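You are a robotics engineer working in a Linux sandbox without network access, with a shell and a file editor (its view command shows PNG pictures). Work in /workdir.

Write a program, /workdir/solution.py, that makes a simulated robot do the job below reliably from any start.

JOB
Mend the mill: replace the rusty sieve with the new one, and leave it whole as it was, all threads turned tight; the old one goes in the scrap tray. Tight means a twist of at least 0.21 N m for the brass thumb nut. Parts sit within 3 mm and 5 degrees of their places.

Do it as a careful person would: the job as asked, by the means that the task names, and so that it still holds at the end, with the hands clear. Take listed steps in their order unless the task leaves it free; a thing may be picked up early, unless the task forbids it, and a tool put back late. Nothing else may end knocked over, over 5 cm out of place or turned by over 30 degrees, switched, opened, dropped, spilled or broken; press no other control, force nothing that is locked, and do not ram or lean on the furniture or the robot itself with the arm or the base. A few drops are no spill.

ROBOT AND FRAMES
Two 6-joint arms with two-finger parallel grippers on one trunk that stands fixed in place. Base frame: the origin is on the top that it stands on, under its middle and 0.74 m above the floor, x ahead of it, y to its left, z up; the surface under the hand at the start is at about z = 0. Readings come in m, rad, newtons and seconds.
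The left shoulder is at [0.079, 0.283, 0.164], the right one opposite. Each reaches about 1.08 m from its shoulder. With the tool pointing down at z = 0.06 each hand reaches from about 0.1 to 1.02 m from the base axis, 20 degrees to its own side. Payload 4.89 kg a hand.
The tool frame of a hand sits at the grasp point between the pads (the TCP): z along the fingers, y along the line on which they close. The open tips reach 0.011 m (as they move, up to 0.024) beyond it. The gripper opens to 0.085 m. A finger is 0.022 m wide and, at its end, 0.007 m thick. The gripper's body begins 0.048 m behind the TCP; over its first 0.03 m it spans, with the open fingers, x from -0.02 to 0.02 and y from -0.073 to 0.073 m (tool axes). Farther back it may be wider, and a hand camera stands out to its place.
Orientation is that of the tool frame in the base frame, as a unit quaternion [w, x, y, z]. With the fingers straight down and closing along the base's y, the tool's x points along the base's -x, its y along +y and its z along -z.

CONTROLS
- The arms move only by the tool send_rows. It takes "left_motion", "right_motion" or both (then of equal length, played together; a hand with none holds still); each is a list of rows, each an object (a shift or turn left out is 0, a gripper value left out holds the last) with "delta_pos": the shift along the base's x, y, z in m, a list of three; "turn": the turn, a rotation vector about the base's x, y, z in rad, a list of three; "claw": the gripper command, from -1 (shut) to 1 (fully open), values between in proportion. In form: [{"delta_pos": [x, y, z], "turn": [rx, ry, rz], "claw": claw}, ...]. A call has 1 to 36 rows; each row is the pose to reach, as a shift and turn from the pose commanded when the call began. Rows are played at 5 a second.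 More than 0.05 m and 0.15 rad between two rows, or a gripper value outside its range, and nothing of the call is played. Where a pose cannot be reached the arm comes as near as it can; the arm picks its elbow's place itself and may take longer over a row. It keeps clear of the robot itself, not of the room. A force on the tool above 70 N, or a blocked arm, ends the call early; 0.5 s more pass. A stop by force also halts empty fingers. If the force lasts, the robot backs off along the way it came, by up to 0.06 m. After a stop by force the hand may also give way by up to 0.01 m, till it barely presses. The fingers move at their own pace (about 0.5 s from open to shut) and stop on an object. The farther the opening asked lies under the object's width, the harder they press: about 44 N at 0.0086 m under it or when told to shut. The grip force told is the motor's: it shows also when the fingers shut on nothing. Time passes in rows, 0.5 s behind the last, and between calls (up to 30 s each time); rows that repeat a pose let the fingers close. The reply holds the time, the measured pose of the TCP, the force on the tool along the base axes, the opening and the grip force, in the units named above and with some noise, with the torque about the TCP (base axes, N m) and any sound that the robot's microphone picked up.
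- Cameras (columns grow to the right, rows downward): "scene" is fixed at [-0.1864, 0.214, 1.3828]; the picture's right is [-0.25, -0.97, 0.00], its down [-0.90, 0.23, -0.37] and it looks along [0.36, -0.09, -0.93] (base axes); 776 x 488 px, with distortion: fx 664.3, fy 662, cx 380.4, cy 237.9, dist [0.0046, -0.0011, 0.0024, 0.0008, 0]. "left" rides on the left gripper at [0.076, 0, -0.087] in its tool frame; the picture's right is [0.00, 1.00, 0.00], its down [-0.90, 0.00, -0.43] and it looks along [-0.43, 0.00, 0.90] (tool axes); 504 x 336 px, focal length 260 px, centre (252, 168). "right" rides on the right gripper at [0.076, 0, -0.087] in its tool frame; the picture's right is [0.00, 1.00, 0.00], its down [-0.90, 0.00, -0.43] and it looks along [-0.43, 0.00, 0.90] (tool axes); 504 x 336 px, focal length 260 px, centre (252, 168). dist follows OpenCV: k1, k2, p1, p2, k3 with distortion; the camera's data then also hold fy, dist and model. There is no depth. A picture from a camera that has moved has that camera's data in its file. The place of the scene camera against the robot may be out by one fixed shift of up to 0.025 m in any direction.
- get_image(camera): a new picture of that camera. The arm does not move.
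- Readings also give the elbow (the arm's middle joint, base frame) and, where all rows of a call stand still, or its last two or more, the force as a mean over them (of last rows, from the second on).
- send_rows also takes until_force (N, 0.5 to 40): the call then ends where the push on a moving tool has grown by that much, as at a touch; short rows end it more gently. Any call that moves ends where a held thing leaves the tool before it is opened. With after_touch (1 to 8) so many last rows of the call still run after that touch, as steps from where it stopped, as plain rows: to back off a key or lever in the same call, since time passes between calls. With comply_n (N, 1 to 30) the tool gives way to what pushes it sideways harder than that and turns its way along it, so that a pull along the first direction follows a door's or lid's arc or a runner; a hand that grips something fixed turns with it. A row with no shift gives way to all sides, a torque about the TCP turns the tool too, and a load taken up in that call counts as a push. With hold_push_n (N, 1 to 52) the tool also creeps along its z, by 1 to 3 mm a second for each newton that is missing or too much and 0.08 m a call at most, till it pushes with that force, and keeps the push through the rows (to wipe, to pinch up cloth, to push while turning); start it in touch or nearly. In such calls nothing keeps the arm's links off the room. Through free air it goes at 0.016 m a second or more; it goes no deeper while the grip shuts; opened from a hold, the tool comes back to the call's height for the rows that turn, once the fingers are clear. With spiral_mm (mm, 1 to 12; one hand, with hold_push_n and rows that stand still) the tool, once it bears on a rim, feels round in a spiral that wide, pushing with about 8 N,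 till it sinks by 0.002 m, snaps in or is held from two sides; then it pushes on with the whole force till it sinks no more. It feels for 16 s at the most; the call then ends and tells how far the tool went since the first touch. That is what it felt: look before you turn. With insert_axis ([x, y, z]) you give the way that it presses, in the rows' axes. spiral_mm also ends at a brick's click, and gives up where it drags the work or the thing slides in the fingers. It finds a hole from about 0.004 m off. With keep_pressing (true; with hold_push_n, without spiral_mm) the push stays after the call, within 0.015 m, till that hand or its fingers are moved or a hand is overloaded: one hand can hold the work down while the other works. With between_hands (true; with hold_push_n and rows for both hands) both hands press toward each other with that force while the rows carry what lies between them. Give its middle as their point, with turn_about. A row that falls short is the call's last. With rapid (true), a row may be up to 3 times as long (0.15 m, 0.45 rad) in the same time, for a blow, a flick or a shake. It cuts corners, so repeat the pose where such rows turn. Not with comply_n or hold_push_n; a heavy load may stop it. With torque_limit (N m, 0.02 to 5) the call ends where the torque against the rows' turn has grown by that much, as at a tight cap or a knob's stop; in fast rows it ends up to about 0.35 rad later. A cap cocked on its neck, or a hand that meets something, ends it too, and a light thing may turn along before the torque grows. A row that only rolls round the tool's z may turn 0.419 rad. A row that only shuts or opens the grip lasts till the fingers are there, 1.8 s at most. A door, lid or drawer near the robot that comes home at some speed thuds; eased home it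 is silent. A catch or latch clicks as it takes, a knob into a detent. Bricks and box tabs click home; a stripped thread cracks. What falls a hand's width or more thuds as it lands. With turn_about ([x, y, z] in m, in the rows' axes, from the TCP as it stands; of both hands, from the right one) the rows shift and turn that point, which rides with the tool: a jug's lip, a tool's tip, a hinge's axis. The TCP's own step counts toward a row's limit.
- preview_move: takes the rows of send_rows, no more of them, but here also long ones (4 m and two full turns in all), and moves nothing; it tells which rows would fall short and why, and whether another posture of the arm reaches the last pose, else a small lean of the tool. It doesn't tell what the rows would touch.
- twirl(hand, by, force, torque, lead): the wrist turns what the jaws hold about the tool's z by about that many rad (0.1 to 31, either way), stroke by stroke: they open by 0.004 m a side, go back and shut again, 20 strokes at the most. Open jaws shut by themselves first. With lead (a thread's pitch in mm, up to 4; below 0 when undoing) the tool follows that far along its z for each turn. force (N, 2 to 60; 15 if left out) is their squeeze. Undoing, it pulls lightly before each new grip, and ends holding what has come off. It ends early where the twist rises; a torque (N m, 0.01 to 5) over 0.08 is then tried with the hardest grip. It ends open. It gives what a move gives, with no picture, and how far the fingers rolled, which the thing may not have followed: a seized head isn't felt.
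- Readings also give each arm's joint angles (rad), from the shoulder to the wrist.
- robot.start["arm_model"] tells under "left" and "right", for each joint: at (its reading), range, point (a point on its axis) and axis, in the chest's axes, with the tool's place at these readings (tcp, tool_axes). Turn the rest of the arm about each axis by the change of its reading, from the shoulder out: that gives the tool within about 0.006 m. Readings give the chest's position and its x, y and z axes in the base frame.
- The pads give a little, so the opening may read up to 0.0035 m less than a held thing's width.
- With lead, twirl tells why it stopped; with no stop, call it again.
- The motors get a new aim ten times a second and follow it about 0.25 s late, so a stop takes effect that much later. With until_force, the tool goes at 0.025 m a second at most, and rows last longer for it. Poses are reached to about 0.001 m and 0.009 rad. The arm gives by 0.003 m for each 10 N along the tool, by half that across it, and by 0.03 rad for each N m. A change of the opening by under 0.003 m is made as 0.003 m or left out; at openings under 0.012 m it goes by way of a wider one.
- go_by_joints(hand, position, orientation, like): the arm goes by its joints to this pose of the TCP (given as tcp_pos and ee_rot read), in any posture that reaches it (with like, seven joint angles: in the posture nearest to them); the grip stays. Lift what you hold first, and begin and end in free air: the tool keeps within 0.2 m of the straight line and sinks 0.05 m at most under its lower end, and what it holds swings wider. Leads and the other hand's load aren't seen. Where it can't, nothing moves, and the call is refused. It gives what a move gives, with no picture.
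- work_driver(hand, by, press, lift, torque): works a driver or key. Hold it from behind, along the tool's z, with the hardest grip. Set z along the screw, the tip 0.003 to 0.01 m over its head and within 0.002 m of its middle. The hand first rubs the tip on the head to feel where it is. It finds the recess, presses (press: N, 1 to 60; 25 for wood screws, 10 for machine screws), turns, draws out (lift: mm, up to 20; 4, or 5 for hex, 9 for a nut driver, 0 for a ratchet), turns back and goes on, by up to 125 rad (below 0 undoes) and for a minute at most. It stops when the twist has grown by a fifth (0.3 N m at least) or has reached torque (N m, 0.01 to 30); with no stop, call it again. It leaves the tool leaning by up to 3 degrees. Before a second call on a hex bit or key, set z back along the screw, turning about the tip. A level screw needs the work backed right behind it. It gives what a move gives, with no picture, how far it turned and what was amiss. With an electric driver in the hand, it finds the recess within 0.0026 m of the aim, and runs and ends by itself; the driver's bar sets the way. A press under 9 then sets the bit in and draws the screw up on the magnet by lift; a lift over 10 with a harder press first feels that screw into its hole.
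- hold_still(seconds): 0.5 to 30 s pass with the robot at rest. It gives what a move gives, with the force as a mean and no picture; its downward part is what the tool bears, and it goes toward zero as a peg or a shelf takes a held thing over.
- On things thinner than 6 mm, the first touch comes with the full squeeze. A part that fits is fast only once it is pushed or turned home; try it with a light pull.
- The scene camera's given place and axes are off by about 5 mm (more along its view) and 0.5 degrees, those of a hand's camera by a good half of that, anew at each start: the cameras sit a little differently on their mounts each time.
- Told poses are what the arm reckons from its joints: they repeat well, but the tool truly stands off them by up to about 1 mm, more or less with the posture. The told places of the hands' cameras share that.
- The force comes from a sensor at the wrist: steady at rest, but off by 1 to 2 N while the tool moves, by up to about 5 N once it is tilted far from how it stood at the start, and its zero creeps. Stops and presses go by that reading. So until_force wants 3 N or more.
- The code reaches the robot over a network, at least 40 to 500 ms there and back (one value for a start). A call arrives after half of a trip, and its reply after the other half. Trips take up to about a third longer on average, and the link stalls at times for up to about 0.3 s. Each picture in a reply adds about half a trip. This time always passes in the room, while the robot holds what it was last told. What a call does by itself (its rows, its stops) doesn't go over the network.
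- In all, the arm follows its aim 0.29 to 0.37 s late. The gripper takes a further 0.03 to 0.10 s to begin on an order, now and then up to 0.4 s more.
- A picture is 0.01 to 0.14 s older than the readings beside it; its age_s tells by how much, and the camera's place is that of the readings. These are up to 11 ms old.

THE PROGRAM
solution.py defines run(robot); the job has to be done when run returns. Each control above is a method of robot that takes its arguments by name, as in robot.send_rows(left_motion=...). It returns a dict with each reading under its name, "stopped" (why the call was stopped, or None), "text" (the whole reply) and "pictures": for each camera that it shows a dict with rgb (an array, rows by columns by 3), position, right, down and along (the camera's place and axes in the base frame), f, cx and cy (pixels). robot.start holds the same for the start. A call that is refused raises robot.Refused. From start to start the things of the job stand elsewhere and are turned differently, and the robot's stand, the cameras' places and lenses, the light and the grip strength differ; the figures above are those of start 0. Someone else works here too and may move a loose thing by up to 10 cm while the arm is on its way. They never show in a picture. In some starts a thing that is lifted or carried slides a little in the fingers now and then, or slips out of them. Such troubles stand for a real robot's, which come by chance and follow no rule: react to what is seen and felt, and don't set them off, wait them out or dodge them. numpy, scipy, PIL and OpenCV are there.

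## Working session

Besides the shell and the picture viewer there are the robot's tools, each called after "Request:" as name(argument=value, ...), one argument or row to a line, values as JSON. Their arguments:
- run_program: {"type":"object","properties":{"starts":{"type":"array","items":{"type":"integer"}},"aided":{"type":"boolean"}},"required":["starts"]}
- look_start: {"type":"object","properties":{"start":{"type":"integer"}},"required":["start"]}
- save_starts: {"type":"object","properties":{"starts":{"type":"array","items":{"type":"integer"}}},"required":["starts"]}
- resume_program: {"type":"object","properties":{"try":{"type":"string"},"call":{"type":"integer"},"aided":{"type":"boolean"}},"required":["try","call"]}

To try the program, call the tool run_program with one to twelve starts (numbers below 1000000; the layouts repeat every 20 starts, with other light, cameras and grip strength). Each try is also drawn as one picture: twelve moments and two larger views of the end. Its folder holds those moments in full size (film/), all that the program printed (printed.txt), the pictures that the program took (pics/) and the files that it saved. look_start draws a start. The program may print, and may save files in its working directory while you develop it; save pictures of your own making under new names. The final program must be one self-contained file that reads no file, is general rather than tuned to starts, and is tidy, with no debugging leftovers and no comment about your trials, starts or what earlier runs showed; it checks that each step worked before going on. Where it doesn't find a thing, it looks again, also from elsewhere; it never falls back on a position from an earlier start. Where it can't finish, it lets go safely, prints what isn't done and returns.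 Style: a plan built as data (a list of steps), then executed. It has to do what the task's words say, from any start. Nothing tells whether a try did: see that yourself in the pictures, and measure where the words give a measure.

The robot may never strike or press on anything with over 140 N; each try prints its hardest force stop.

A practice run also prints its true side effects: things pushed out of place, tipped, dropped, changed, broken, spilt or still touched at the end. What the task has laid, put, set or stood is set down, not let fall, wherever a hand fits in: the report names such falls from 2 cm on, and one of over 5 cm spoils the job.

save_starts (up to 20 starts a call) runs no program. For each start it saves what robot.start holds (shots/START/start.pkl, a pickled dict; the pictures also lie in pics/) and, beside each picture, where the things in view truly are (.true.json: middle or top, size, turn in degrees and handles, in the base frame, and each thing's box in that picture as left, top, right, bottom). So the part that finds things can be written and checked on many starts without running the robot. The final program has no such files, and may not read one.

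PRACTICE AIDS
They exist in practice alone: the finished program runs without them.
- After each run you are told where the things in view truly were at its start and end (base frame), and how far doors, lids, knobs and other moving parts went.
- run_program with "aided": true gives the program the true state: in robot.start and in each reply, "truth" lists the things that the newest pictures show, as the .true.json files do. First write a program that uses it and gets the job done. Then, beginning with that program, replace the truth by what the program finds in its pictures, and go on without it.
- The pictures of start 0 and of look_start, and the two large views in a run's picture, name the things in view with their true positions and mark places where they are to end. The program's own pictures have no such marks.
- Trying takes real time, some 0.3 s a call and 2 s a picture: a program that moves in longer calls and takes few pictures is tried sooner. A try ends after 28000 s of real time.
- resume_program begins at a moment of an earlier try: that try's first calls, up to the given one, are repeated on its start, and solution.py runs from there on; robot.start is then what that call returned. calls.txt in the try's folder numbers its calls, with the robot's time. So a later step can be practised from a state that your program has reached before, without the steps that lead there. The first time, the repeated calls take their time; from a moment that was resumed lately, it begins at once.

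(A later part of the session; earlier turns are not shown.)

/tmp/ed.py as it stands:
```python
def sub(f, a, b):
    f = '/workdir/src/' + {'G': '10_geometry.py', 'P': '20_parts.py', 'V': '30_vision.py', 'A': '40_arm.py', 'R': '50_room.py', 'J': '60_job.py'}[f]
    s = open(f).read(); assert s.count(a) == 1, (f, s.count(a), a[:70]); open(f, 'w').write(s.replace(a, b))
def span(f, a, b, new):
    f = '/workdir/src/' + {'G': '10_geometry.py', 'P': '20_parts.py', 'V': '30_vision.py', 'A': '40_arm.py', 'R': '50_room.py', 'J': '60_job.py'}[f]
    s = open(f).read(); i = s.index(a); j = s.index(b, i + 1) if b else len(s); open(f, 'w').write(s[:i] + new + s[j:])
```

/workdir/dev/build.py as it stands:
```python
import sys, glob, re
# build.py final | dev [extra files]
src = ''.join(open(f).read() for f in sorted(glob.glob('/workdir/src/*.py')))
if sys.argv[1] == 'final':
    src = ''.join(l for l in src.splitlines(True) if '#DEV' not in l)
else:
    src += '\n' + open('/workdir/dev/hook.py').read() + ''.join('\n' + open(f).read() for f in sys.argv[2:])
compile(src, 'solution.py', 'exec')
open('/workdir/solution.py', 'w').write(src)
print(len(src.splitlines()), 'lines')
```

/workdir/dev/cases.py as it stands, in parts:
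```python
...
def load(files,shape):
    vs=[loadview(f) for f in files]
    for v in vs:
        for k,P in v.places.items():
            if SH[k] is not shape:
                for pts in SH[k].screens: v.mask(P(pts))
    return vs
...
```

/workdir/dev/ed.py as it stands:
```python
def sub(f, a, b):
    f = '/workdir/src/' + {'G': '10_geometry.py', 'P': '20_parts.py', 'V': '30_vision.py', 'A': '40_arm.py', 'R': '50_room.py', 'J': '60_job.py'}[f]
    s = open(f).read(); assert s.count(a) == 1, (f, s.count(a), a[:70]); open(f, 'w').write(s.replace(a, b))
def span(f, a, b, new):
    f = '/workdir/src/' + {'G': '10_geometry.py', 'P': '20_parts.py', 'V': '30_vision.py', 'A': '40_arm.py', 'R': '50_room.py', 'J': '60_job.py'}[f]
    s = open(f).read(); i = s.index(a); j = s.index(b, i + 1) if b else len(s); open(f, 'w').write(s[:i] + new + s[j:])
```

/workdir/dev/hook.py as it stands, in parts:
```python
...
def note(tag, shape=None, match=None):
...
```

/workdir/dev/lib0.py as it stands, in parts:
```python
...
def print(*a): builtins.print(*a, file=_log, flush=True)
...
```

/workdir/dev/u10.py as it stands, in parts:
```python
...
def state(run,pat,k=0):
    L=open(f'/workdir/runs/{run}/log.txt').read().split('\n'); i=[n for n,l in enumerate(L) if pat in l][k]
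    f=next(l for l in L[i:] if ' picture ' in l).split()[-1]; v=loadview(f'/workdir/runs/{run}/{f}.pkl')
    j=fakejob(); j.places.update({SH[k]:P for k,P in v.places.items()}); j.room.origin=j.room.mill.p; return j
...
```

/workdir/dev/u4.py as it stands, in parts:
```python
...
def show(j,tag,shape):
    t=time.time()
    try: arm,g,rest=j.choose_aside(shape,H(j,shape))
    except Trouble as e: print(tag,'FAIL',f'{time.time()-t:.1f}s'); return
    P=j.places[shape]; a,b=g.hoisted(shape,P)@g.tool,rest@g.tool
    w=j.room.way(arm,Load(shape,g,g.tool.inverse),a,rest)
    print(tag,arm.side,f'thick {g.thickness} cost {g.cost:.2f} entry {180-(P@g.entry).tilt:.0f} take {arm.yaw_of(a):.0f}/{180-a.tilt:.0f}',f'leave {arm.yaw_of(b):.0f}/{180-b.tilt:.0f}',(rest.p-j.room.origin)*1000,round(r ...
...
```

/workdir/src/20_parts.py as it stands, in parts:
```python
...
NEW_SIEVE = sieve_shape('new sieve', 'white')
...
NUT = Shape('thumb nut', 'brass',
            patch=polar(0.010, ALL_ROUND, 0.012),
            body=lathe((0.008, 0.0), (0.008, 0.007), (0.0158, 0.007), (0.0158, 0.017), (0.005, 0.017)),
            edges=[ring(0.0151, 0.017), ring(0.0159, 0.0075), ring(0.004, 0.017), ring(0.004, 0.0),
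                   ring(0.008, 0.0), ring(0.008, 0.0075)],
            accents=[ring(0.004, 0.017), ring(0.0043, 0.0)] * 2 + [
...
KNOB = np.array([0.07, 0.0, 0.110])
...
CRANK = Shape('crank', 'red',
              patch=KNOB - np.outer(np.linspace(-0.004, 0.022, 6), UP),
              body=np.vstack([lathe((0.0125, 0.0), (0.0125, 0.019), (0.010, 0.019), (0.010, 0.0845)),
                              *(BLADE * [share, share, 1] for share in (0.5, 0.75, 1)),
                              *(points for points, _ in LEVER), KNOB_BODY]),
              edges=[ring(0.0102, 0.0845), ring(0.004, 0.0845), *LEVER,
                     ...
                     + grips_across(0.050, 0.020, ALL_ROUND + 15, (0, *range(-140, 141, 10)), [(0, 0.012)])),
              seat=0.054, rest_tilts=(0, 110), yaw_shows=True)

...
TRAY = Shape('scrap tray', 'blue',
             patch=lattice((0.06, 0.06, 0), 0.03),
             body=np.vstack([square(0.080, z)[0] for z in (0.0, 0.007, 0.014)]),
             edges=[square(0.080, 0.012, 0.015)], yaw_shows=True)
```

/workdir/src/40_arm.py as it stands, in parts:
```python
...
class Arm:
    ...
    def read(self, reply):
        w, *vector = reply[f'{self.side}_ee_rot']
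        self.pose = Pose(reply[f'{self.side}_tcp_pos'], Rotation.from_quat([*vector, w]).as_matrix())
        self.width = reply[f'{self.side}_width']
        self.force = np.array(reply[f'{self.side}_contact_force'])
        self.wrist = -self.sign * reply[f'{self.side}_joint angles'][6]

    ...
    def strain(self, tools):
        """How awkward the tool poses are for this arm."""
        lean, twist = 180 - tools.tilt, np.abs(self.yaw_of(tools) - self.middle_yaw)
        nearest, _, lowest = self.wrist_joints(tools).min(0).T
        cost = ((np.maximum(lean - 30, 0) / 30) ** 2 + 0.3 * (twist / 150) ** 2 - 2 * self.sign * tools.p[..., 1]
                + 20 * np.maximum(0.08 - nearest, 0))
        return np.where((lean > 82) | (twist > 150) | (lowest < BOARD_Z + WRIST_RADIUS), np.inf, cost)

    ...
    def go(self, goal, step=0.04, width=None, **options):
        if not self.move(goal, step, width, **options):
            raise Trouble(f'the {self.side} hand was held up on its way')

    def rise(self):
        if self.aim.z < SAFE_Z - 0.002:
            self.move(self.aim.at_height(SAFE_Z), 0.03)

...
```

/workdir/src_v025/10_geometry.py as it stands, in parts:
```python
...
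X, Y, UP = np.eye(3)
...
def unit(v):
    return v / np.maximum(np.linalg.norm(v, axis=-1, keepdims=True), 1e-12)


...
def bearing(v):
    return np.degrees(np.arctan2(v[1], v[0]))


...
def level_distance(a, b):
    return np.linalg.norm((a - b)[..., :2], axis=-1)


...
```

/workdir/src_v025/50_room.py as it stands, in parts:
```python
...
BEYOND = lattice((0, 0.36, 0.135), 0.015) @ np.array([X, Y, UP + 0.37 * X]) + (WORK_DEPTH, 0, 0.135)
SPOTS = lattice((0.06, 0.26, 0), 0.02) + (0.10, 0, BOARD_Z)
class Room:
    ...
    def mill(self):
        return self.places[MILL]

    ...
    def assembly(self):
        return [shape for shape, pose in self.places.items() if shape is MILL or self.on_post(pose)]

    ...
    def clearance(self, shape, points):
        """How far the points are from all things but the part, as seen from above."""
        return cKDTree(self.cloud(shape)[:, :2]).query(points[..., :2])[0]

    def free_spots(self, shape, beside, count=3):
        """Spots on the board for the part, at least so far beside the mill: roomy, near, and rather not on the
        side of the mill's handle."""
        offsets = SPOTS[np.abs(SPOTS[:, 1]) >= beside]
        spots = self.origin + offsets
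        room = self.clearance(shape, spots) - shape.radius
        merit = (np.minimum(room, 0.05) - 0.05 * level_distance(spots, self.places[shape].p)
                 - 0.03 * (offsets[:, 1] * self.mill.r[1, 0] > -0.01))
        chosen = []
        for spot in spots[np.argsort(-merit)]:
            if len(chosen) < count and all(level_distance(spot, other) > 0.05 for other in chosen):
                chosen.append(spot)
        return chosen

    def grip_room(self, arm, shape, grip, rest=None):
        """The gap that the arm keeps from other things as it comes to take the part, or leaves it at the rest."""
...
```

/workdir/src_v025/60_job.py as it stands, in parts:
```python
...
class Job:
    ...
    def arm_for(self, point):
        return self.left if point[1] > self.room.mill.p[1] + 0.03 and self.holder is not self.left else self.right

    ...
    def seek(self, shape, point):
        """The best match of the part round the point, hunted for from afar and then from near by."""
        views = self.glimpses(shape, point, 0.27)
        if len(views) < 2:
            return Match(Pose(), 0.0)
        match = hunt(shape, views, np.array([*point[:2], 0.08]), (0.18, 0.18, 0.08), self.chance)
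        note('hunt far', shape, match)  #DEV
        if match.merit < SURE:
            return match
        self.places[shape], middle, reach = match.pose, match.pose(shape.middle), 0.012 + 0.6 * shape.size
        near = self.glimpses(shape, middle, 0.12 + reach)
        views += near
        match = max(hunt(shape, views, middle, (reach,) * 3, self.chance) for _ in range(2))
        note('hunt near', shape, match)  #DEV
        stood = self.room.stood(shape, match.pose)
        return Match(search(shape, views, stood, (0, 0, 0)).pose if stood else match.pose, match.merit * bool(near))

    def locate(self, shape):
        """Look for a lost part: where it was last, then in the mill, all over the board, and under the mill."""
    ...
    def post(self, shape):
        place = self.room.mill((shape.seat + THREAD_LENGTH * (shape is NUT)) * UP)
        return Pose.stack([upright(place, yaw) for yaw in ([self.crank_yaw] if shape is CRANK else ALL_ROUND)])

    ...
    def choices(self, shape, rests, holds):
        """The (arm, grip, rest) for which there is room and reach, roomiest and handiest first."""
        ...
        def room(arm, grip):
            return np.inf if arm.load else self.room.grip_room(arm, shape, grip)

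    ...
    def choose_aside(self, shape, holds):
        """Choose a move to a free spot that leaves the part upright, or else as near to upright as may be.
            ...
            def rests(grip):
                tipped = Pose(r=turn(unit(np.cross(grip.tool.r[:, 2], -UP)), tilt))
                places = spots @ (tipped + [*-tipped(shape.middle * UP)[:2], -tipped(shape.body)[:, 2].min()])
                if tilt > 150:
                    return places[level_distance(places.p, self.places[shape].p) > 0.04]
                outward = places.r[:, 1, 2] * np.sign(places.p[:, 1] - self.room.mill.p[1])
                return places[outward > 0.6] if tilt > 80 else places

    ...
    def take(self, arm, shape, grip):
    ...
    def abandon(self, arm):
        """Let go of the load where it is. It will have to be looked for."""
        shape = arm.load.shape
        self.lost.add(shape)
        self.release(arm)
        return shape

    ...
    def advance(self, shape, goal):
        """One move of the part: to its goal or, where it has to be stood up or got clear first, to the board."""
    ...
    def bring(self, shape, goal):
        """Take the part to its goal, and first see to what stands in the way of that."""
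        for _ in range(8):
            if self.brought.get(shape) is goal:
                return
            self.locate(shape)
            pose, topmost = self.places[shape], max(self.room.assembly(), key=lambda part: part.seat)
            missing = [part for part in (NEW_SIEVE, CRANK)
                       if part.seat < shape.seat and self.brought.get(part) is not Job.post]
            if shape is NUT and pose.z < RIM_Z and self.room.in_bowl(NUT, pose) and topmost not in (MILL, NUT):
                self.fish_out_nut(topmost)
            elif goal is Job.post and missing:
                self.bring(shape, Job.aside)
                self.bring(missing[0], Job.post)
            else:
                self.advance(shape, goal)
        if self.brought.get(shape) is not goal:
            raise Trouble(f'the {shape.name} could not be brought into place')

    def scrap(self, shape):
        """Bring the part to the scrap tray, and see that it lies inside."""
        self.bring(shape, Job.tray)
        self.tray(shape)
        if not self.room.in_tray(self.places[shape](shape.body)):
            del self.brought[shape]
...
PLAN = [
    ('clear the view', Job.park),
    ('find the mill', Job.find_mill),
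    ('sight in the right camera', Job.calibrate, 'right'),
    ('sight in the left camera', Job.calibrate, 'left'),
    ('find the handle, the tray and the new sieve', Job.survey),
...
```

```bash
cd /workdir; python3 - <<'EOF'
import sys; sys.path.insert(0,'dev')
from ed import *
sub('J',"places[outward > 0.6]","places[outward > 0.8]")
sub('J',"""            else:
                self.advance(shape, goal)
        if self.brought""","""            else:
                try:
                    self.advance(shape, goal)
                except NoRoom:
                    if not (neighbour := self.room.neighbour(shape)):
                        raise
                    self.locate(neighbour)
                    self.advance(neighbour, Job.aside)
        if self.brought""")
sub('R',"""    def free_spots(self""","""    def neighbour(self, shape):
        \"\"\"A loose part that lies close to this one, or None.\"\"\"
        tree = cKDTree(self.places[shape](shape.body))
        loose = (part for part in (NUT, CRANK, NEW_SIEVE) if part not in (shape, *self.assembly()))
        return next((part for part in loose if tree.query(self.places[part](part.body))[0].min() < 0.04), None)

    def free_spots(self""")
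EOF
python3 --version
cat > dev/u17.py <<'EOF'
exec(open('/workdir/dev/u10.py').read().split("if __name__")[0])
for run in ('74','78','81'):
    L=open(f'runs/025_start{run}/log.txt').read()
    j=state('025_start'+run,'no room to move the crank'); show(j,run+' crank',CRANK); n=j.room.neighbour(CRANK); print(n and n.name)
    if n: show(j,run+' nut',n)
EOF
python3 dev/u17.py; (python3 dev/u15.py 3 14 > /tmp/a.txt & python3 dev/u15.py 4 14 > /tmp/b.txt; wait); cat /tmp/a.txt /tmp/b.txt | cut -c1-220
```

```text
Python 3.13.15
[ 120. -321.] | 115@-72 r 108/45>-75/70 [ 160. -260.] 0s OK
[ 117. -260.] | 116@-45 r 136/36>-75/80 [ 160. -260.] 3s OK
[ 156. -226.] | 116@-91 r 89/46>75/70 [ 120. -260.] 0s OK
[ 142. -198.] | 116@5 r -3/30>-75/10 [ 105. -206.] 1s | 116@-79 r 102/46>75/70 [ 120. -260.] 0s OK
[ 121. -272.] | 115@-146 r 34/35>-75/80 [ 120. -260.] 0s OK
[ 103. -158.] | 115@-42 r 139/35>-75/80 [ 160. -220.] 1s OK
[ 113. -307.] | 117@133 r -47/47>-75/70 [ 160. -260.] 0s OK
[ 101. -266.] | 116@-156 r 24/36>-75/80 [ 120. -260.] 0s OK
[ 140. -244.] | 116@174 r -6/46>-75/70 [ 160. -260.] 0s OK
[ 125. -206.] | 117@110 r -59/26>75/0 [ 175. -206.] 1s | 117@-103 r 77/47>75/70 [ 120. -260.] 0s OK
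[ 135. -224.] | 115@-21 r 148/26>105/0 [ 105. -206.] 1s | 116@-87 r 93/46>75/70 [ 120. -260.] 0s OK
[ 112. -237.] | 117@122 r -47/26>75/0 [ 175. -206.] 1s | 117@-98 r 81/47>75/70 [ 120. -260.] 0s OK
[ 163. -256.] | 116@101 r -79/46>-75/70 [ 160. -260.] 0s OK
[ 105. -238.] | 116@-147 r 34/36>-75/80 [ 120. -260.] 0s OK
[ 130. -258.] | 115@-123 r 57/35>-75/80 [ 120. -260.] 0s OK
[ 144. -207.] | 117@165 r -15/47>-75/70 [ 160. -240.] 0s OK
[ 174. -222.] | 115@24 r 13/26>-75/0 [ 145. -206.] 1s | 116@-67 r 113/46>75/70 [ 120. -260.] 0s OK
[ 103. -266.] | 116@69 r -111/46>-75/70 [ 160. -260.] 0s OK
[ 129. -216.] | 115@40 r 29/26>-75/0 [ 145. -206.] 1s | 116@-83 r 97/46>75/70 [ 120. -260.] 0s OK
[ 126. -194.] | 116@-70 r 110/46>-75/70 [ 160. -220.] 1s OK
[ 137. -223.] | 117@-17 r 150/30>105/0 [ 105. -206.] 1s | 117@-66 r 114/47>75/70 [ 120. -260.] 0s OK
[ 166. -255.] | 116@82 r -98/46>-75/70 [ 160. -260.] 0s OK
[ 157. -230.] | 116@69 r -111/46>-75/70 [ 160. -260.] 0s OK
[ 164. -229.] | 116@-42 r -40/62>75/60 [ 120. -260.] 0s OK
[ 140. -288.] | 117@11 r -2/30>-75/0 [ 145. -206.] 1s | 117@-73 r 107/47>75/70 [ 120. -260.] 0s OK
[ 128. -270.] | 116@-170 r 10/36>-75/80 [ 160. -240.] 0s OK
[ 125. -232.] | 115@10 r -1/26>-75/0 [ 145. -206.] 1s | 116@-75 r 105/46>75/70 [ 120. -260.] 0s OK
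[ 100. -241.] | 116@13 r 4/30>-75/10 [ 145. -206.] 1s | 116@-90 r 91/46>75/70 [ 120. -260.] 0s OKTraceback (most recent call last):
  File "/workdir/dev/u17.py", line 1, in <module>
    exec(open('/workdir/dev/u10.py').read().split("if __name__")[0])
    ~~~~^^^^^^^^^^^^^^^^^^^^^^^^^^^^^^^^^^^^^^^^^^^^^^^^^^^^^^^^^^^^
  File "<string>", line 1
    exec(open('/workdir/dev/u4.py').read().split("
                                                 ^
SyntaxError: unterminated string literal (detected at line 1)
```

```bash
cd /workdir; sed -i "1s/.*/exec(open('\/workdir\/dev\/u10.py').read().rsplit('if __name__',1)[0])/" dev/u17.py; python3 dev/u17.py
```

```text
74 crank FAIL 1.6s
thumb nut
74 nut right thick 0.032 cost 0.40 entry 0 take 118/0 leave 120/0 [ 100. -120.   12.] 0 room 0.0036 0.013 exits 1 3.7s
78 crank right thick 0.02 cost 0.40 entry 24 take 112/24 leave -75/0 [ 145.41 -205.54   78.04] 110 room 0.005 0.03 exits 1 1.4s
thumb nut
78 nut right thick 0.032 cost 0.30 entry 15 take 61/15 leave 60/15 [ 160. -180.   12.] 0 room 0.0017 0.0072 exits 1 3.8s
81 crank right thick 0.02 cost 0.40 entry 25 take 105/25 leave -75/0 [ 145.41 -205.54   78.04] 110 room 0.0056 0.03 exits 1 1.0s
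thumb nut
81 nut FAIL 25.5s
```

```bash
cd /workdir; sed -i 's/rest_tilts=(0, 110)/rest_tilts=(0, 115)/' src/20_parts.py; cat >> dev/u17.py <<'EOF'
    print((j.places[NUT].p-j.room.origin)*1000, (j.places[CRANK].p-j.room.origin)*1000, bearing(j.places[CRANK].r[:,2]))
    try:
        arm,g,rest=j.choose_aside(n,H(j,n)); j.places[NUT]=rest; show(j,run+' crank then',CRANK)
    except Trouble: pass
EOF
python3 dev/u17.py
```

```text
74 crank FAIL 1.6s
thumb nut
74 nut right thick 0.032 cost 0.40 entry 0 take 118/0 leave 120/0 [ 100. -120.   12.] 0 room 0.0036 0.013 exits 1 3.7s
[ 121.04 -178.96   12.  ] [ 135.16 -235.47   56.35] 66.51002466732982
74 crank then right thick 0.02 cost 0.30 entry 48 take -113/48 leave -75/70 [ 140. -240.   12.] 0 room 0.0066 0.03 exits 1 0.9s
78 crank right thick 0.02 cost 0.40 entry 24 take 112/24 leave -75/5 [ 145.93 -207.47   86.09] 115 room 0.005 0.03 exits 1 1.3s
thumb nut
78 nut right thick 0.032 cost 0.30 entry 15 take 61/15 leave 60/15 [ 160. -180.   12.] 0 room 0.0017 0.0072 exits 1 3.8s
[ 140.81 -181.93   12.  ] [ 111.8  -227.84   56.25] 102.17857772151469
78 crank then right thick 0.02 cost 0.40 entry 24 take 112/24 leave -75/5 [ 125.93 -207.47   86.09] 115 room 0.0054 0.03 exits 1 1.5s
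81 crank right thick 0.02 cost 0.40 entry 25 take 105/25 leave -75/5 [ 145.93 -207.47   86.09] 115 room 0.0056 0.03 exits 1 1.0s
thumb nut
81 nut FAIL 26.0s
[ 138.3  -164.93   12.  ] [ 105.35 -209.79   57.03] 94.6318969169405
```

```bash
cd /workdir; cat > /tmp/x.py <<'EOF'
exec(open('/workdir/dev/u10.py').read().rsplit('if __name__',1)[0])
j=state('025_start78','no room to move the crank'); o=j.room.origin
for s in j.room.free_spots(NUT,0): print((s-o)*1000, j.room.clearance(NUT,s)-NUT.radius)
print((j.places[CRANK](KNOB)-o)*1000, (j.places[TRAY].p-o)*1000)
EOF
python3 /tmp/x.py
```

```text
[160. -20.  12.] 0.04544715675620191
[ 100. -100.   12.] 0.025621740768461354
[ 160. -180.   12.] 0.013316659353911443
[ 157.01 -110.68   21.18] [ -16.35 -229.29   16.  ]
```

```bash
cd /workdir; python3 - <<'EOF'
import sys; sys.path.insert(0,'dev')
from ed import *
span('R','    def free_spots(self','        chosen = []','''    def free_spots(self, shape, beside, count=3):
        """Spots on the board for the part, at least so far beside the mill: roomy, near, and rather not on the
        side of the mill's handle or where the part stands already."""
        pose, offsets = self.places[shape], SPOTS[np.abs(SPOTS[:, 1]) >= beside]
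        spots = self.origin + offsets
        room, distance = self.clearance(shape, spots) - shape.radius, level_distance(spots, pose.p)
        merit = (np.minimum(room, 0.05) - 0.05 * distance - 0.03 * (offsets[:, 1] * self.mill.r[1, 0] > -0.01)
                 - 0.05 * (distance < 0.06) * (pose.tilt < 0.1))
''')
EOF
python3 dev/u17.py 2>&1 | cut -c1-160
cat > dev/drop_crank.py <<'EOF'
# ---- dev: topple the crank several times
import hashlib as _h
def _topple(job):
    r = np.random.default_rng(int(_h.md5(job.robot.start['pictures']['scene']['rgb'].tobytes()).hexdigest()[:8], 16) + job.robot.calls)
    job.bring(CRANK, Job.aside)
    rests = job.post(CRANK)
    arm, grip, rest = next(job.choices(CRANK, lambda grip: rests, list(product(job.arms, CRANK.grips))))
    job.take(arm, CRANK, grip)
    h = r.uniform(0.08, 0.17); arm.go(arm.aim + h * UP, 0.01)
    s = r.uniform(0, 0.06) * (h > 0.13); arm.go(arm.aim + s * unit((job.room.mill.p - arm.aim.p) * (1, 1, 0)))
    note(f'DROP crank at {np.round((arm.pose @ arm.load.pose).p * 1000)}')
    job.abandon(arm); arm.rise()
_i = [s[0] for s in PLAN].index('lay the crank aside') + 1
PLAN[_i:] = [('topple', _topple), ('stand up', Job.bring, CRANK, Job.aside)] * 3 + [('park', Job.park)]
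ATTEMPTS = 4
EOF
python3 dev/build.py dev dev/drop_crank.py
```

```text
74 crank FAIL 1.5s
thumb nut
74 nut right thick 0.032 cost 0.40 entry 0 take 118/0 leave 120/0 [ 100. -120.   12.] 0 room 0.0036 0.013 exits 1 3.5s
[ 121.04 -178.96   12.  ] [ 135.16 -235.47   56.35] 66.51002466732982
74 crank then right thick 0.02 cost 0.30 entry 48 take -113/48 leave -75/70 [ 140. -240.   12.] 0 room 0.0066 0.03 exits 1 0.8s
78 crank right thick 0.02 cost 0.40 entry 24 take 112/24 leave -75/5 [ 145.93 -207.47   86.09] 115 room 0.005 0.03 exits 1 1.3s
thumb nut
78 nut right thick 0.032 cost 0.30 entry 15 take 61/15 leave 90/15 [ 160. -260.   12.] 0 room 0.0017 0.0042 exits 1 5.4s
[ 140.81 -181.93   12.  ] [ 111.8  -227.84   56.25] 102.17857772151469
78 crank then right thick 0.02 cost 0.30 entry 7 take -80/7 leave 75/5 [174.07 -87.47  58.23] 115 room 0.0123 0.03 exits 1 1.3s
81 crank right thick 0.02 cost 0.40 entry 25 take 105/25 leave -75/5 [ 145.93 -207.47   86.09] 115 room 0.0056 0.03 exits 1 1.0s
thumb nut
81 nut FAIL 24.9s
[ 138.3  -164.93   12.  ] [ 105.35 -209.79   57.03] 94.6318969169405
1697 lines
```

Request:
run_program(
  starts=[82,83,84,85,86,87,88,89],
  aided=true,
)

```text
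start 82: the program ran to its end; ended at 979 s after 418 calls; force stops 0; side effects: none; picture: runs/027_start82/film.png
truly, at the start (base frame, m): vegetable mill bowl middle [0.317, 0.02, 0.085], turned -88.0 degrees; new sieve middle [0.242, 0.183, 0.024], turned -88.0 degrees; mill crank middle [0.294, -0.022, 0.114], turned -88.0 degrees; brass thumb nut middle [0.294, -0.005, 0.146], turned -88.0 degrees; rusty sieve middle [0.294, -0.005, 0.06], turned -88.0 degrees; scrap top [0.277, -0.231, 0.016], turned -88.0 degrees; leaflet middle [0.655, -0.02, 0.133], turned -90.0 degrees; cheese mill middle [0.885, -0.338, 0.245], turned 90.0 degrees; cheese dish middle [0.885, -0.25, 0.14], turned 90.0 degrees; spinner lid middle [0.947, -0.04, 0.243], turned to -0.0 degrees (shut 0.0, open 95.0); nutcracker lever middle [0.857, -0.515, 0.286], turned to 0.0 degrees (shut 0.0, open 77.0); salad spinner middle [0.937, -0.04, 0.174], turned 90.0 degrees; spinner basket middle [0.945, -0.04, 0.164], turned to -0.0 degrees (shut 0.0, open 360.0); scrap tray middle [0.277, -0.231, 0.021], turned -88.0 degrees; mill board middle [0.354, -0.003, 0.006], turned -88.0 degrees
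truly, at the end (base frame, m): vegetable mill bowl middle [0.316, 0.02, 0.085], turned -88.0 degrees; new sieve middle [0.242, 0.183, 0.024], turned -88.0 degrees; mill crank middle [0.47, -0.261, 0.072], turned -6.0 degrees; brass thumb nut middle [0.434, -0.162, 0.021], turned 23.0 degrees; rusty sieve middle [0.293, -0.004, 0.06], turned -88.0 degrees; scrap top [0.277, -0.231, 0.016], turned -88.0 degrees; scrap tray middle [0.277, -0.231, 0.021], turned -88.0 degrees
truly, parts that move: spinner lid turns from 0 (shut) to 95 (open) degrees: -0 at the start, -0 to -0 on the way, -0 at the end; nutcracker lever turns from 0 (shut) to 77 (open) degrees: 0 at the start, 0 to 0 on the way, 0 at the end; spinner basket turns from 0 (shut) to 360 (open) degrees: -0 at the start, -0 to -0 on the way, -0 at the end
The mill is mended.

start 83: the program ran to its end; ended at 695 s after 362 calls; force stops 0; side effects: none; picture: runs/027_start83/film.png
truly, at the start (base frame, m): vegetable mill bowl middle [0.266, 0.085, 0.085], turned -91.0 degrees; new sieve middle [0.199, 0.252, 0.024], turned -91.0 degrees; mill crank middle [0.242, 0.045, 0.114], turned -91.0 degrees; brass thumb nut middle [0.242, 0.062, 0.146], turned -91.0 degrees; rusty sieve middle [0.242, 0.062, 0.06], turned -91.0 degrees; scrap top [0.214, -0.163, 0.016], turned -91.0 degrees; leaflet middle [0.599, 0.015, 0.133], turned -89.0 degrees
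truly, at the end (base frame, m): vegetable mill bowl middle [0.267, 0.085, 0.085], turned -90.0 degrees; new sieve middle [0.199, 0.252, 0.024], turned -91.0 degrees; mill crank middle [0.336, 0.264, 0.072], turned -91.0 degrees; brass thumb nut middle [0.357, -0.059, 0.021], turned 15.0 degrees; rusty sieve middle [0.243, 0.061, 0.06], turned -90.0 degrees; scrap top [0.214, -0.163, 0.016], turned -91.0 degrees; nutcracker lever middle [0.807, -0.465, 0.286], turned to 0.0 degrees (shut 0.0, open 77.0); cheese mill middle [0.835, -0.288, 0.245], turned 90.0 degrees
truly, parts that move: nutcracker lever turns from 0 (shut) to 77 (open) degrees: 0 at the start, 0 to 0 on the way, 0 at the end
The mill is mended.

start 84: the program ran to its end; ended at 894 s after 421 calls; force stops 0; side effects: vm crank was dropped, not set down; picture: runs/027_start84/film.png
truly, at the start (base frame, m): vegetable mill bowl middle [0.266, 0.062, 0.085], turned -89.0 degrees; new sieve middle [0.194, 0.226, 0.024], turned -89.0 degrees; mill crank middle [0.243, 0.02, 0.114], turned -89.0 degrees; brass thumb nut middle [0.243, 0.037, 0.146], turned -89.0 degrees; rusty sieve middle [0.243, 0.037, 0.06], turned -89.0 degrees; leaflet middle [0.594, 0.041, 0.133], turned -91.0 degrees; mill board middle [0.303, 0.038, 0.006], turned -89.0 degrees; cheese mill middle [0.835, -0.288, 0.245], turned 90.0 degrees; scrap tray middle [0.222, -0.188, 0.021], turned -89.0 degrees
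truly, at the end (base frame, m): vegetable mill bowl middle [0.267, 0.062, 0.085], turned -89.0 degrees; new sieve middle [0.194, 0.226, 0.024], turned -89.0 degrees; mill crank middle [0.418, -0.218, 0.072], turned -5.0 degrees; brass thumb nut middle [0.38, -0.131, 0.021], turned 36.0 degrees; rusty sieve middle [0.243, 0.038, 0.06], turned -89.0 degrees; nutcracker lever middle [0.807, -0.465, 0.286], turned to 0.0 degrees (shut 0.0, open 77.0)
truly, parts that move: nutcracker lever turns from 0 (shut) to 77 (open) degrees: 0 at the start, 0 to 0 on the way, 0 at the end
The mill is mended.

start 85: the program ran to its end; ended at 486 s after 222 calls; force stops 0; side effects: none; picture: runs/027_start85/film.png
truly, at the start (base frame, m): vegetable mill bowl middle [0.267, 0.079, 0.085], turned -91.0 degrees; new sieve middle [0.202, 0.247, 0.024], turned -91.0 degrees; mill crank middle [0.242, 0.039, 0.114], turned -91.0 degrees; brass thumb nut middle [0.242, 0.056, 0.146], turned -91.0 degrees; rusty sieve middle [0.242, 0.056, 0.06], turned -91.0 degrees; scrap top [0.212, -0.168, 0.016], turned -91.0 degrees; leaflet middle [0.599, 0.098, 0.133], turned -89.0 degrees; mill board middle [0.302, 0.055, 0.006], turned -91.0 degrees; scrap tray middle [0.212, -0.168, 0.021], turned -91.0 degrees; cheese mill middle [0.835, -0.288, 0.245], turned 90.0 degrees
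truly, at the end (base frame, m): vegetable mill bowl middle [0.266, 0.08, 0.085], turned -92.0 degrees; new sieve middle [0.202, 0.247, 0.024], turned -91.0 degrees; mill crank middle [0.476, 0.284, 0.029], turned -150.0 degrees; brass thumb nut middle [0.36, -0.128, 0.021], turned 11.0 degrees; rusty sieve middle [0.242, 0.057, 0.06], turned -92.0 degrees; nutcracker lever middle [0.807, -0.465, 0.286], turned to 0.0 degrees (shut 0.0, open 77.0)
truly, parts that move: spinner crank turns from 0 (shut) to 360 (open) degrees: -0 at the start, -0 to -0 on the way, -0 at the end; nutcracker lever turns from 0 (shut) to 77 (open) degrees: 0 at the start, 0 to 0 on the way, 0 at the end
lay the crank aside: the crank slipped out of the fingers
topple: the crank slipped out of the fingers
topple: there is no room to move the crank
topple: there is no room to move the crank
topple: there is no room to move the crank
Not done: topple; stand up; topple; stand up; topple; stand up; park

start 86: the program ran to its end; ended at 1079 s after 438 calls; force stops 0; side effects: none; picture: runs/027_start86/film.png
truly, at the start (base frame, m): vegetable mill bowl middle [0.261, 0.035, 0.085], turned -92.0 degrees; new sieve middle [0.198, 0.203, 0.024], turned -92.0 degrees; mill crank middle [0.236, -0.005, 0.114], turned -92.0 degrees; brass thumb nut middle [0.236, 0.012, 0.146], turned -92.0 degrees; rusty sieve middle [0.236, 0.012, 0.06], turned -92.0 degrees; scrap top [0.203, -0.212, 0.016], turned -92.0 degrees; leaflet middle [0.614, 0.077, 0.133], turned -90.0 degrees; cheese mill middle [0.835, -0.288, 0.245], turned 90.0 degrees; cheese dish middle [0.835, -0.2, 0.14], turned 90.0 degrees; scrap tray middle [0.203, -0.212, 0.021], turned -92.0 degrees
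truly, at the end (base frame, m): vegetable mill bowl middle [0.26, 0.035, 0.085], turned -92.0 degrees; new sieve middle [0.198, 0.203, 0.024], turned -92.0 degrees; mill crank middle [0.499, -0.153, 0.026], turned -97.0 degrees; brass thumb nut middle [0.355, -0.17, 0.021], turned 11.0 degrees; rusty sieve middle [0.234, 0.012, 0.06], turned -93.0 degrees; scrap top [0.203, -0.212, 0.016], turned -92.0 degrees; cheese mill middle [0.835, -0.288, 0.245], turned 90.0 degrees
truly, parts that move: spinner lid turns from 0 (shut) to 95 (open) degrees: -0 at the start, -0 to -0 on the way, -0 at the end; spinner basket turns from 0 (shut) to 360 (open) degrees: -0 at the start, -0 to -0 on the way, -0 at the end
stand up: there is no room to move the crank
stand up: there is no room to move the crank
stand up: there is no room to move the crank
stand up: there is no room to move the crank
Not done: stand up; topple; stand up; park

start 87: the program ran to its end; ended at 861 s after 409 calls; force stops 0; side effects: none; picture: runs/027_start87/film.png
truly, at the start (base frame, m): vegetable mill bowl middle [0.309, 0.02, 0.085], turned -88.0 degrees; new sieve middle [0.234, 0.184, 0.024], turned -88.0 degrees; mill crank middle [0.286, -0.021, 0.114], turned -88.0 degrees; brass thumb nut middle [0.286, -0.004, 0.146], turned -88.0 degrees; rusty sieve middle [0.286, -0.004, 0.06], turned -88.0 degrees; scrap top [0.269, -0.23, 0.016], turned -88.0 degrees; leaflet middle [0.653, 0.01, 0.133], turned -91.0 degrees; cheese mill middle [0.885, -0.338, 0.245], turned 90.0 degrees; scrap tray middle [0.269, -0.23, 0.021], turned -88.0 degrees; cheese dish middle [0.885, -0.25, 0.14], turned 90.0 degrees; mill board middle [0.346, -0.002, 0.006], turned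 -88.0 degrees; spinner crank middle [0.945, 0.007, 0.282], turned to -0.0 degrees (shut 0.0, open 360.0)
truly, at the end (base frame, m): vegetable mill bowl middle [0.309, 0.021, 0.085], turned -88.0 degrees; new sieve middle [0.234, 0.184, 0.024], turned -88.0 degrees; mill crank middle [0.535, -0.194, 0.026], turned -81.0 degrees; brass thumb nut middle [0.425, -0.261, 0.021], turned 34.0 degrees; rusty sieve middle [0.287, -0.004, 0.06], turned -88.0 degrees; scrap top [0.269, -0.23, 0.016], turned -88.0 degrees; scrap tray middle [0.269, -0.23, 0.021], turned -88.0 degrees
truly, parts that move: spinner crank turns from 0 (shut) to 360 (open) degrees: -0 at the start, -0 to -0 on the way, -0 at the end; spinner lid turns from 0 (shut) to 95 (open) degrees: -0 at the start, -0 to -0 on the way, -0 at the end; spinner basket turns from 0 (shut) to 360 (open) degrees: -0 at the start, -0 to -0 on the way, -0 at the end
stand up: there is no room to move the crank
stand up: there is no room to move the crank
stand up: there is no room to move the crank
stand up: there is no room to move the crank
Not done: stand up; topple; stand up; park

start 88: the program ran to its end; ended at 1208 s after 555 calls; force stops 0; side effects: vm crank was dropped, not set down; picture: runs/027_start88/film.png
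truly, at the start (base frame, m): vegetable mill bowl middle [0.316, 0.028, 0.085], turned -87.0 degrees; new sieve middle [0.24, 0.191, 0.024], turned -87.0 degrees; mill crank middle [0.294, -0.014, 0.114], turned -87.0 degrees; brass thumb nut middle [0.294, 0.003, 0.146], turned -87.0 degrees; rusty sieve middle [0.294, 0.003, 0.06], turned -87.0 degrees; scrap top [0.279, -0.222, 0.016], turned -87.0 degrees; leaflet middle [0.667, -0.098, 0.133], turned -90.0 degrees; cheese mill presser middle [0.875, -0.35, 0.352], slid to -0.0 (shut 0.0, open 0.038); cheese mill lid middle [0.896, -0.35, 0.383], turned to -0.0 degrees (shut 0.0, open 100.0); cheese mill middle [0.885, -0.338, 0.245], turned 90.0 degrees; scrap tray middle [0.279, -0.222, 0.021], turned -87.0 degrees; cheese dish middle [0.885, -0.25, 0.14], turned 90.0 degrees
truly, at the end (base frame, m): vegetable mill bowl middle [0.315, 0.029, 0.085], turned -88.0 degrees; new sieve middle [0.24, 0.191, 0.024], turned -87.0 degrees; mill crank middle [0.552, -0.193, 0.026], turned -116.0 degrees; brass thumb nut middle [0.437, -0.235, 0.021], turned 22.0 degrees; rusty sieve middle [0.291, 0.004, 0.06], turned -88.0 degrees; scrap top [0.279, -0.222, 0.016], turned -87.0 degrees; scrap tray middle [0.279, -0.222, 0.021], turned -87.0 degrees
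truly, parts that move: cheese mill presser slides from 0 (shut) to 38 (open) mm: -0 at the start, -0 to -0 on the way, -0 at the end; cheese mill lid turns from 0 (shut) to 100 (open) degrees: -0 at the start, -0 to -0 on the way, -0 at the end; spinner basket turns from 0 (shut) to 360 (open) degrees: -0 at the start, -0 to -0 on the way, -0 at the end; spinner lid turns from 0 (shut) to 95 (open) degrees: -0 at the start, -0 to -0 on the way, -0 at the end; spinner crank turns from 0 (shut) to 360 (open) degrees: -0 at the start, -0 to -0 on the way, -0 at the end
stand up: there is no room to move the crank
stand up: there is no room to move the crank
stand up: there is no room to move the crank
stand up: there is no room to move the crank
Not done: stand up; park

start 89: the program ran to its end; ended at 595 s after 277 calls; force stops 0; side effects: none; picture: runs/027_start89/film.png
truly, at the start (base frame, m): vegetable mill bowl middle [0.311, 0.046, 0.085], turned -91.0 degrees; new sieve middle [0.245, 0.213, 0.024], turned -91.0 degrees; mill crank middle [0.286, 0.006, 0.114], turned -91.0 degrees; brass thumb nut middle [0.287, 0.023, 0.146], turned -91.0 degrees; rusty sieve middle [0.287, 0.023, 0.06], turned -91.0 degrees; scrap top [0.258, -0.202, 0.016], turned -91.0 degrees; leaflet middle [0.66, -0.123, 0.133], turned -88.0 degrees; cheese mill middle [0.885, -0.338, 0.245], turned 90.0 degrees; cheese dish middle [0.885, -0.25, 0.14], turned 90.0 degrees; scrap tray middle [0.258, -0.202, 0.021], turned -91.0 degrees; mill board middle [0.347, 0.022, 0.006], turned -91.0 degrees; spinner lid middle [0.947, -0.04, 0.243], turned to -0.0 degrees (shut 0.0, open 95.0)
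truly, at the end (base frame, m): vegetable mill bowl middle [0.31, 0.047, 0.085], turned -91.0 degrees; new sieve middle [0.245, 0.213, 0.024], turned -91.0 degrees; mill crank middle [0.54, -0.203, 0.026], turned -124.0 degrees; brass thumb nut middle [0.408, -0.155, 0.021], turned 12.0 degrees; rusty sieve middle [0.285, 0.023, 0.06], turned -91.0 degrees; scrap top [0.258, -0.202, 0.016], turned -91.0 degrees; scrap tray middle [0.258, -0.202, 0.021], turned -91.0 degrees
truly, parts that move: spinner lid turns from 0 (shut) to 95 (open) degrees: -0 at the start, -0 to -0 on the way, -0 at the end; nutcracker lever turns from 0 (shut) to 77 (open) degrees: 0 at the start, 0 to 0 on the way, 0 at the end; spinner basket turns from 0 (shut) to 360 (open) degrees: -0 at the start, -0 to -0 on the way, -0 at the end; spinner crank turns from 0 (shut) to 360 (open) degrees: -0 at the start, -0 to -0 on the way, -0 at the end
stand up: there is no room to move the crank
stand up: there is no room to move the crank
stand up: there is no room to move the crank
stand up: there is no room to move the crank
Not done: stand up; topple; stand up; park
```

```bash
cd /workdir; for s in 82 83 84 85 86 87 88 89; do echo "== $s"; grep '^\* \(DROP\|choose.*crank\|hunt near crank\|!!!\)' runs/027_start$s/log.txt | sed 's/ cpu=[0-9]*//; s/  */ /g; s/thick 0.02 //; s/ERR=.*//; s/merit=0.00//; s/margin/m/; s/hunt near/  seen/; s/ crank//' | grep -v "take [-0-9]*/0 leave [-0-9]*/0 .*tilt=0.0" | uniq | cut -c1-130; done
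```

```text
== 82
* DROP at [ 455. -259. 100.]
*   seen p=[ 438.3 -287.5 59.2] yaw=-152.4 tilt=77.3 merit=0.84 
* choose right m 0.005 cost 0.30 take 66/38 leave 77/40 exits 1 p=[ 454.5 -263.2 12. ] yaw=-117.7 tilt=0.0 
*   seen p=[ 454.1 -262.5 12. ] yaw=-118.0 tilt=0.2 merit=1.00 
* DROP at [ 434. -233. 149.]
*   seen p=[ 427.5 -245.3 56.6] yaw=-139.2 tilt=68.4 merit=0.91 
* choose right m 0.005 cost 0.30 take 68/39 leave 77/30 exits 1 p=[ 454.5 -263.2 12. ] yaw=-117.7 tilt=0.0 
*   seen p=[ 454.5 -263.1 12. ] yaw=-118.3 tilt=0.2 merit=0.99 
* DROP at [ 453. -262. 103.]
*   seen p=[ 568.8 -371.4 46.1] yaw=133.8 tilt=115.9 merit=0.79 
* choose right m 0.005 cost 0.30 take 38/46 leave -73/70 exits 3 p=[ 454.5 -263.2 12. ] yaw=2.3 tilt=0.0 
*   seen p=[ 452.4 -258.1 12.3] yaw=-5.9 tilt=0.2 merit=1.00 
== 83
* DROP at [347. 298. 165.]
*   seen p=[326.9 322.1 11.8] yaw=-84.5 tilt=0.3 merit=0.99 
* DROP at [398. 321. 99.]
*   seen p=[381.3 308.6 57.3] yaw=-119.2 tilt=68.4 merit=0.84 
* choose left m 0.005 cost 0.40 take -93/29 leave -76/40 exits 3 p=[357.8 320.4 12. ] yaw=-90.9 tilt=0.0 
*   seen p=[357.3 321.6 12.2] yaw=-92.9 tilt=0.3 merit=1.03 
* DROP at [359. 322. 114.]
*   seen p=[365.1 344.8 12. ] yaw=-97.6 tilt=0.2 merit=1.00 
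== 84
* DROP at [ 373. -168. 147.]
*   seen p=[ 376. -158.8 11.8] yaw=-126.6 tilt=0.2 merit=0.99 
* DROP at [ 376. -174. 144.]
*   seen p=[ 478.5 -278.5 53.3] yaw=155.1 tilt=123.0 merit=0.81 
* choose right m 0.0005 cost 0.30 take 62/53 leave -74/80 exits 3 p=[ 402.2 -215.7 12. ] yaw=31.2 tilt=0.0 
*   seen p=[ 402.5 -214.7 11.9] yaw=37.5 tilt=0.1 merit=0.97 
* DROP at [ 386. -188. 143.]
*   seen p=[ 413.7 -161.1 56.2] yaw=-2.5 tilt=115.2 merit=0.75 
* choose right m 0.002 cost 0.30 take -95/38 leave -74/80 exits 1 p=[ 402.2 -215.7 12. ] yaw=1.2 tilt=0.0 
*   seen p=[ 402.1 -215.4 11.6] yaw=-5.3 tilt=0.1 merit=0.98 
== 85
* !!!!! lay the aside: the crank slipped out of the fingers
*   seen p=[240.8 58.8 54.6] yaw=-84.2 tilt=1.5 merit=0.88 
* !!!!! topple: the slipped out of the fingers
*   seen p=[481.2 340.6 56.6] yaw=-149.5 tilt=125.2 merit=0.80 
* !!!!! topple: there is no room to move the
== 86
* DROP at [ 396. -247. 114.]
*   seen p=[ 453.3 -378.6 45.6] yaw=121.3 tilt=116.3 merit=0.78 
* choose right m 0.005 cost 0.30 take 37/26 leave 73/5 exits 1 p=[ 410.9 -196.6 86.1] yaw=156.5 tilt=115.0 
*   seen p=[ 433.4 -206.4 57.1] yaw=155.3 tilt=116.1 merit=0.85 
* choose right m 0.005 cost 0.30 take 59/36 leave -77/80 exits 1 p=[ 394.9 -248.6 12. ] yaw=-2.1 tilt=0.0 
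*   seen p=[ 393.4 -248.5 12.2] yaw=-8.7 tilt=0.2 merit=0.98 
* DROP at [ 394. -249. 103.]
*   seen p=[ 452.7 -120.6 56.1] yaw=-97.6 tilt=124.6 merit=0.69 
* !!!!! stand up: there is no room to move the
== 87
* DROP at [447. -80. 116.]
*   seen p=[ 517.5 -170. 57.4] yaw=156.9 tilt=116.1 merit=0.76 
* choose right m 0.005 cost 0.30 take 61/46 leave -73/70 exits 1 p=[ 445.7 -261.4 12. ] yaw=2.0 tilt=0.0 
*   seen p=[ 446.9 -262.2 11.8] yaw=0.1 tilt=0.2 merit=0.95 
* DROP at [ 446. -262. 118.]
*   seen p=[ 482.4 -176.2 55.3] yaw=-81.8 tilt=124.1 merit=0.60 
*   seen p=[ 483.6 -175.9 56.7] yaw=-81.6 tilt=125.2 merit=0.61 
* !!!!! stand up: there is no room to move the
== 88
* DROP at [ 437. -223. 178.]
*   seen p=[ 539. -316. 53.7] yaw=166.9 tilt=122.9 merit=0.80 
* choose right m 0.005 cost 0.30 take 67/43 leave -72/80 exits 3 p=[ 456.1 -254.3 12. ] yaw=2.6 tilt=0.0 
*   seen p=[ 454.3 -255. 12. ] yaw=-3.7 tilt=0.2 merit=0.97 
* DROP at [ 451. -250. 162.]
*   seen p=[ 439.7 -208.9 57.5] yaw=-60.8 tilt=116.5 merit=0.80 
* choose right m 0.005 cost 0.40 take 23/14 leave -72/5 exits 3 p=[ 439.7 -202.5 58.2] yaw=-156.0 tilt=115.0 
*   seen p=[ 438.5 -201.5 57.2] yaw=-156.7 tilt=115.1 merit=0.87 
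* choose right m 0.005 cost 0.30 take 108/45 leave -72/70 exits 1 p=[ 456.1 -254.3 12. ] yaw=2.6 tilt=0.0 
*   seen p=[ 402.5 -201. 57. ] yaw=12.6 tilt=114.2 merit=0.79 
* choose right m 0.002 cost 0.40 take 108/24 leave -72/5 exits 1 p=[ 439.7 -202.5 86.1] yaw=-168.9 tilt=115.0 
*   seen p=[ 461.2 -197.3 56.8] yaw=-169.8 tilt=116.1 merit=0.87 
* choose right m 0.005 cost 0.30 take 94/46 leave -72/70 exits 1 p=[ 456.1 -254.3 12. ] yaw=2.6 tilt=0.0 
*   seen p=[ 453.6 -254.1 11.8] yaw=1.8 tilt=0.2 merit=0.97 
* DROP at [ 454. -254. 105.]
*   seen p=[ 517.6 -147.1 56.7] yaw=-115.9 tilt=124.7 merit=0.79 
* !!!!! stand up: there is no room to move the
== 89
* DROP at [ 432. -210. 154.]
*   seen p=[ 538.1 -330.3 45.8] yaw=140.0 tilt=116.5 merit=0.78 
* choose right m 0.005 cost 0.30 take 44/37 leave -76/80 exits 3 p=[ 448.2 -235.6 12. ] yaw=-1.2 tilt=0.0 
*   seen p=[ 445.8 -234.8 11.6] yaw=-3.7 tilt=0.1 merit=0.98 
* DROP at [ 446. -234. 107.]
*   seen p=[ 513.2 -151.9 55.9] yaw=-123.7 tilt=124.7 merit=0.84 
* !!!!! stand up: there is no room to move the
```

```bash
cd /workdir; cat > dev/u18.py <<'EOF'
exec(open('/workdir/dev/u10.py').read().rsplit('if __name__',1)[0])
ims=[]
for run in ('85','86','87','88','89'):
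    j=state('027_start'+run,'no room to move the crank'); o=j.room.origin; P=j.places[CRANK]
    print(run,(P.p-o)*1000,'dir',round(bearing(P.r[:,2])),'down',round(bearing(P.r.T@-UP)),'knob',(P(KNOB)-o)*1000,'minz',P(CRANK.body)[:,2].min().round(4),'maxx',(P(CRANK.body)-o)[:,0].max().round(3))
    arm=j.arm_for(P.p); ok=[g for g in CRANK.grips if arm.strain(P@g.entry)<np.inf]
    r=[j.room.grip_room(arm,CRANK,replace(g,play=0.01)) for g in ok]; print('  grips',len(ok),'with room',sum(x>0.0005 for x in r))
    B0=BEYOND.copy(); BEYOND[:]+=[0.2,0,0]
    r=[j.room.grip_room(arm,CRANK,replace(g,play=0.01)) for g in ok]; print('  no leaflet: with room',sum(x>0.0005 for x in r)); show(j,'  ',CRANK); BEYOND[:]=B0
EOF
python3 dev/u18.py; python3 - <<'EOF'
import cv2,glob,numpy as np
ims=[]
for s in ('85','86','87','88'):
    L=open(f'/workdir/runs/027_start{s}/log.txt').read().split('\n'); i=[n for n,l in enumerate(L) if 'no room to move the crank' in l][0]
    f=[l.split()[-1] for l in L[:i] if ' picture ' in l][-6]; ims.append(cv2.imread(f'/workdir/runs/027_start{s}/{f}.png'))
cv2.imwrite('/tmp/s.png',np.vstack([np.hstack(ims[:2]),np.hstack(ims[2:])]))
EOF
```

```text
85 [237.65 283.44  56.58] dir -79 down 121 knob [200.32 163.1   23.03] minz -0.0002 maxx 0.275
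  grips 82 with room 0
  no leaflet: with room 17
   left thick 0.02 cost 0.30 entry 48 take 105/48 leave 45/80 [160. 260.  12.] 0 room 0.03 0.03 exits 1 0.6s
86 [ 219.6  -132.18   56.08] dir -19 down 109 knob [ 296.44 -228.12   12.62] minz -0.0 maxx 0.307
  grips 83 with room 0
  no leaflet: with room 20
   right thick 0.02 cost 0.30 entry 27 take 149/27 leave 75/5 [ 174.07 -207.47   61.67] 115 room 0.03 0.03 exits 1 0.8s
87 [ 196.39 -171.31   56.67] dir -3 down 109 knob [ 296.03 -242.29   11.57] minz -0.0002 maxx 0.307
  grips 78 with room 0
  no leaflet: with room 19
   right thick 0.02 cost 0.30 entry 28 take 165/28 leave 75/5 [ 134.07 -127.47   61.67] 115 room 0.03 0.03 exits 1 0.8s
88 [ 227.53 -152.11   56.73] dir -37 down 109 knob [ 270.63 -266.93   12.48] minz 0.0005 maxx 0.291
  grips 88 with room 0
  no leaflet: with room 20
   right thick 0.02 cost 0.30 entry 28 take 131/28 leave 75/5 [174.07 -67.47  61.67] 115 room 0.03 0.0288 exits 1 0.7s
89 [ 229.54 -176.14   55.93] dir -45 down 109 knob [ 256.42 -295.91   11.98] minz -0.0003 maxx 0.287
  grips 90 with room 0
  no leaflet: with room 20
   right thick 0.02 cost 0.30 entry 45 take 136/45 leave 75/80 [ 160. -260.   12.] 0 room 0.0007 0.0238 exits 1 0.6s
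```

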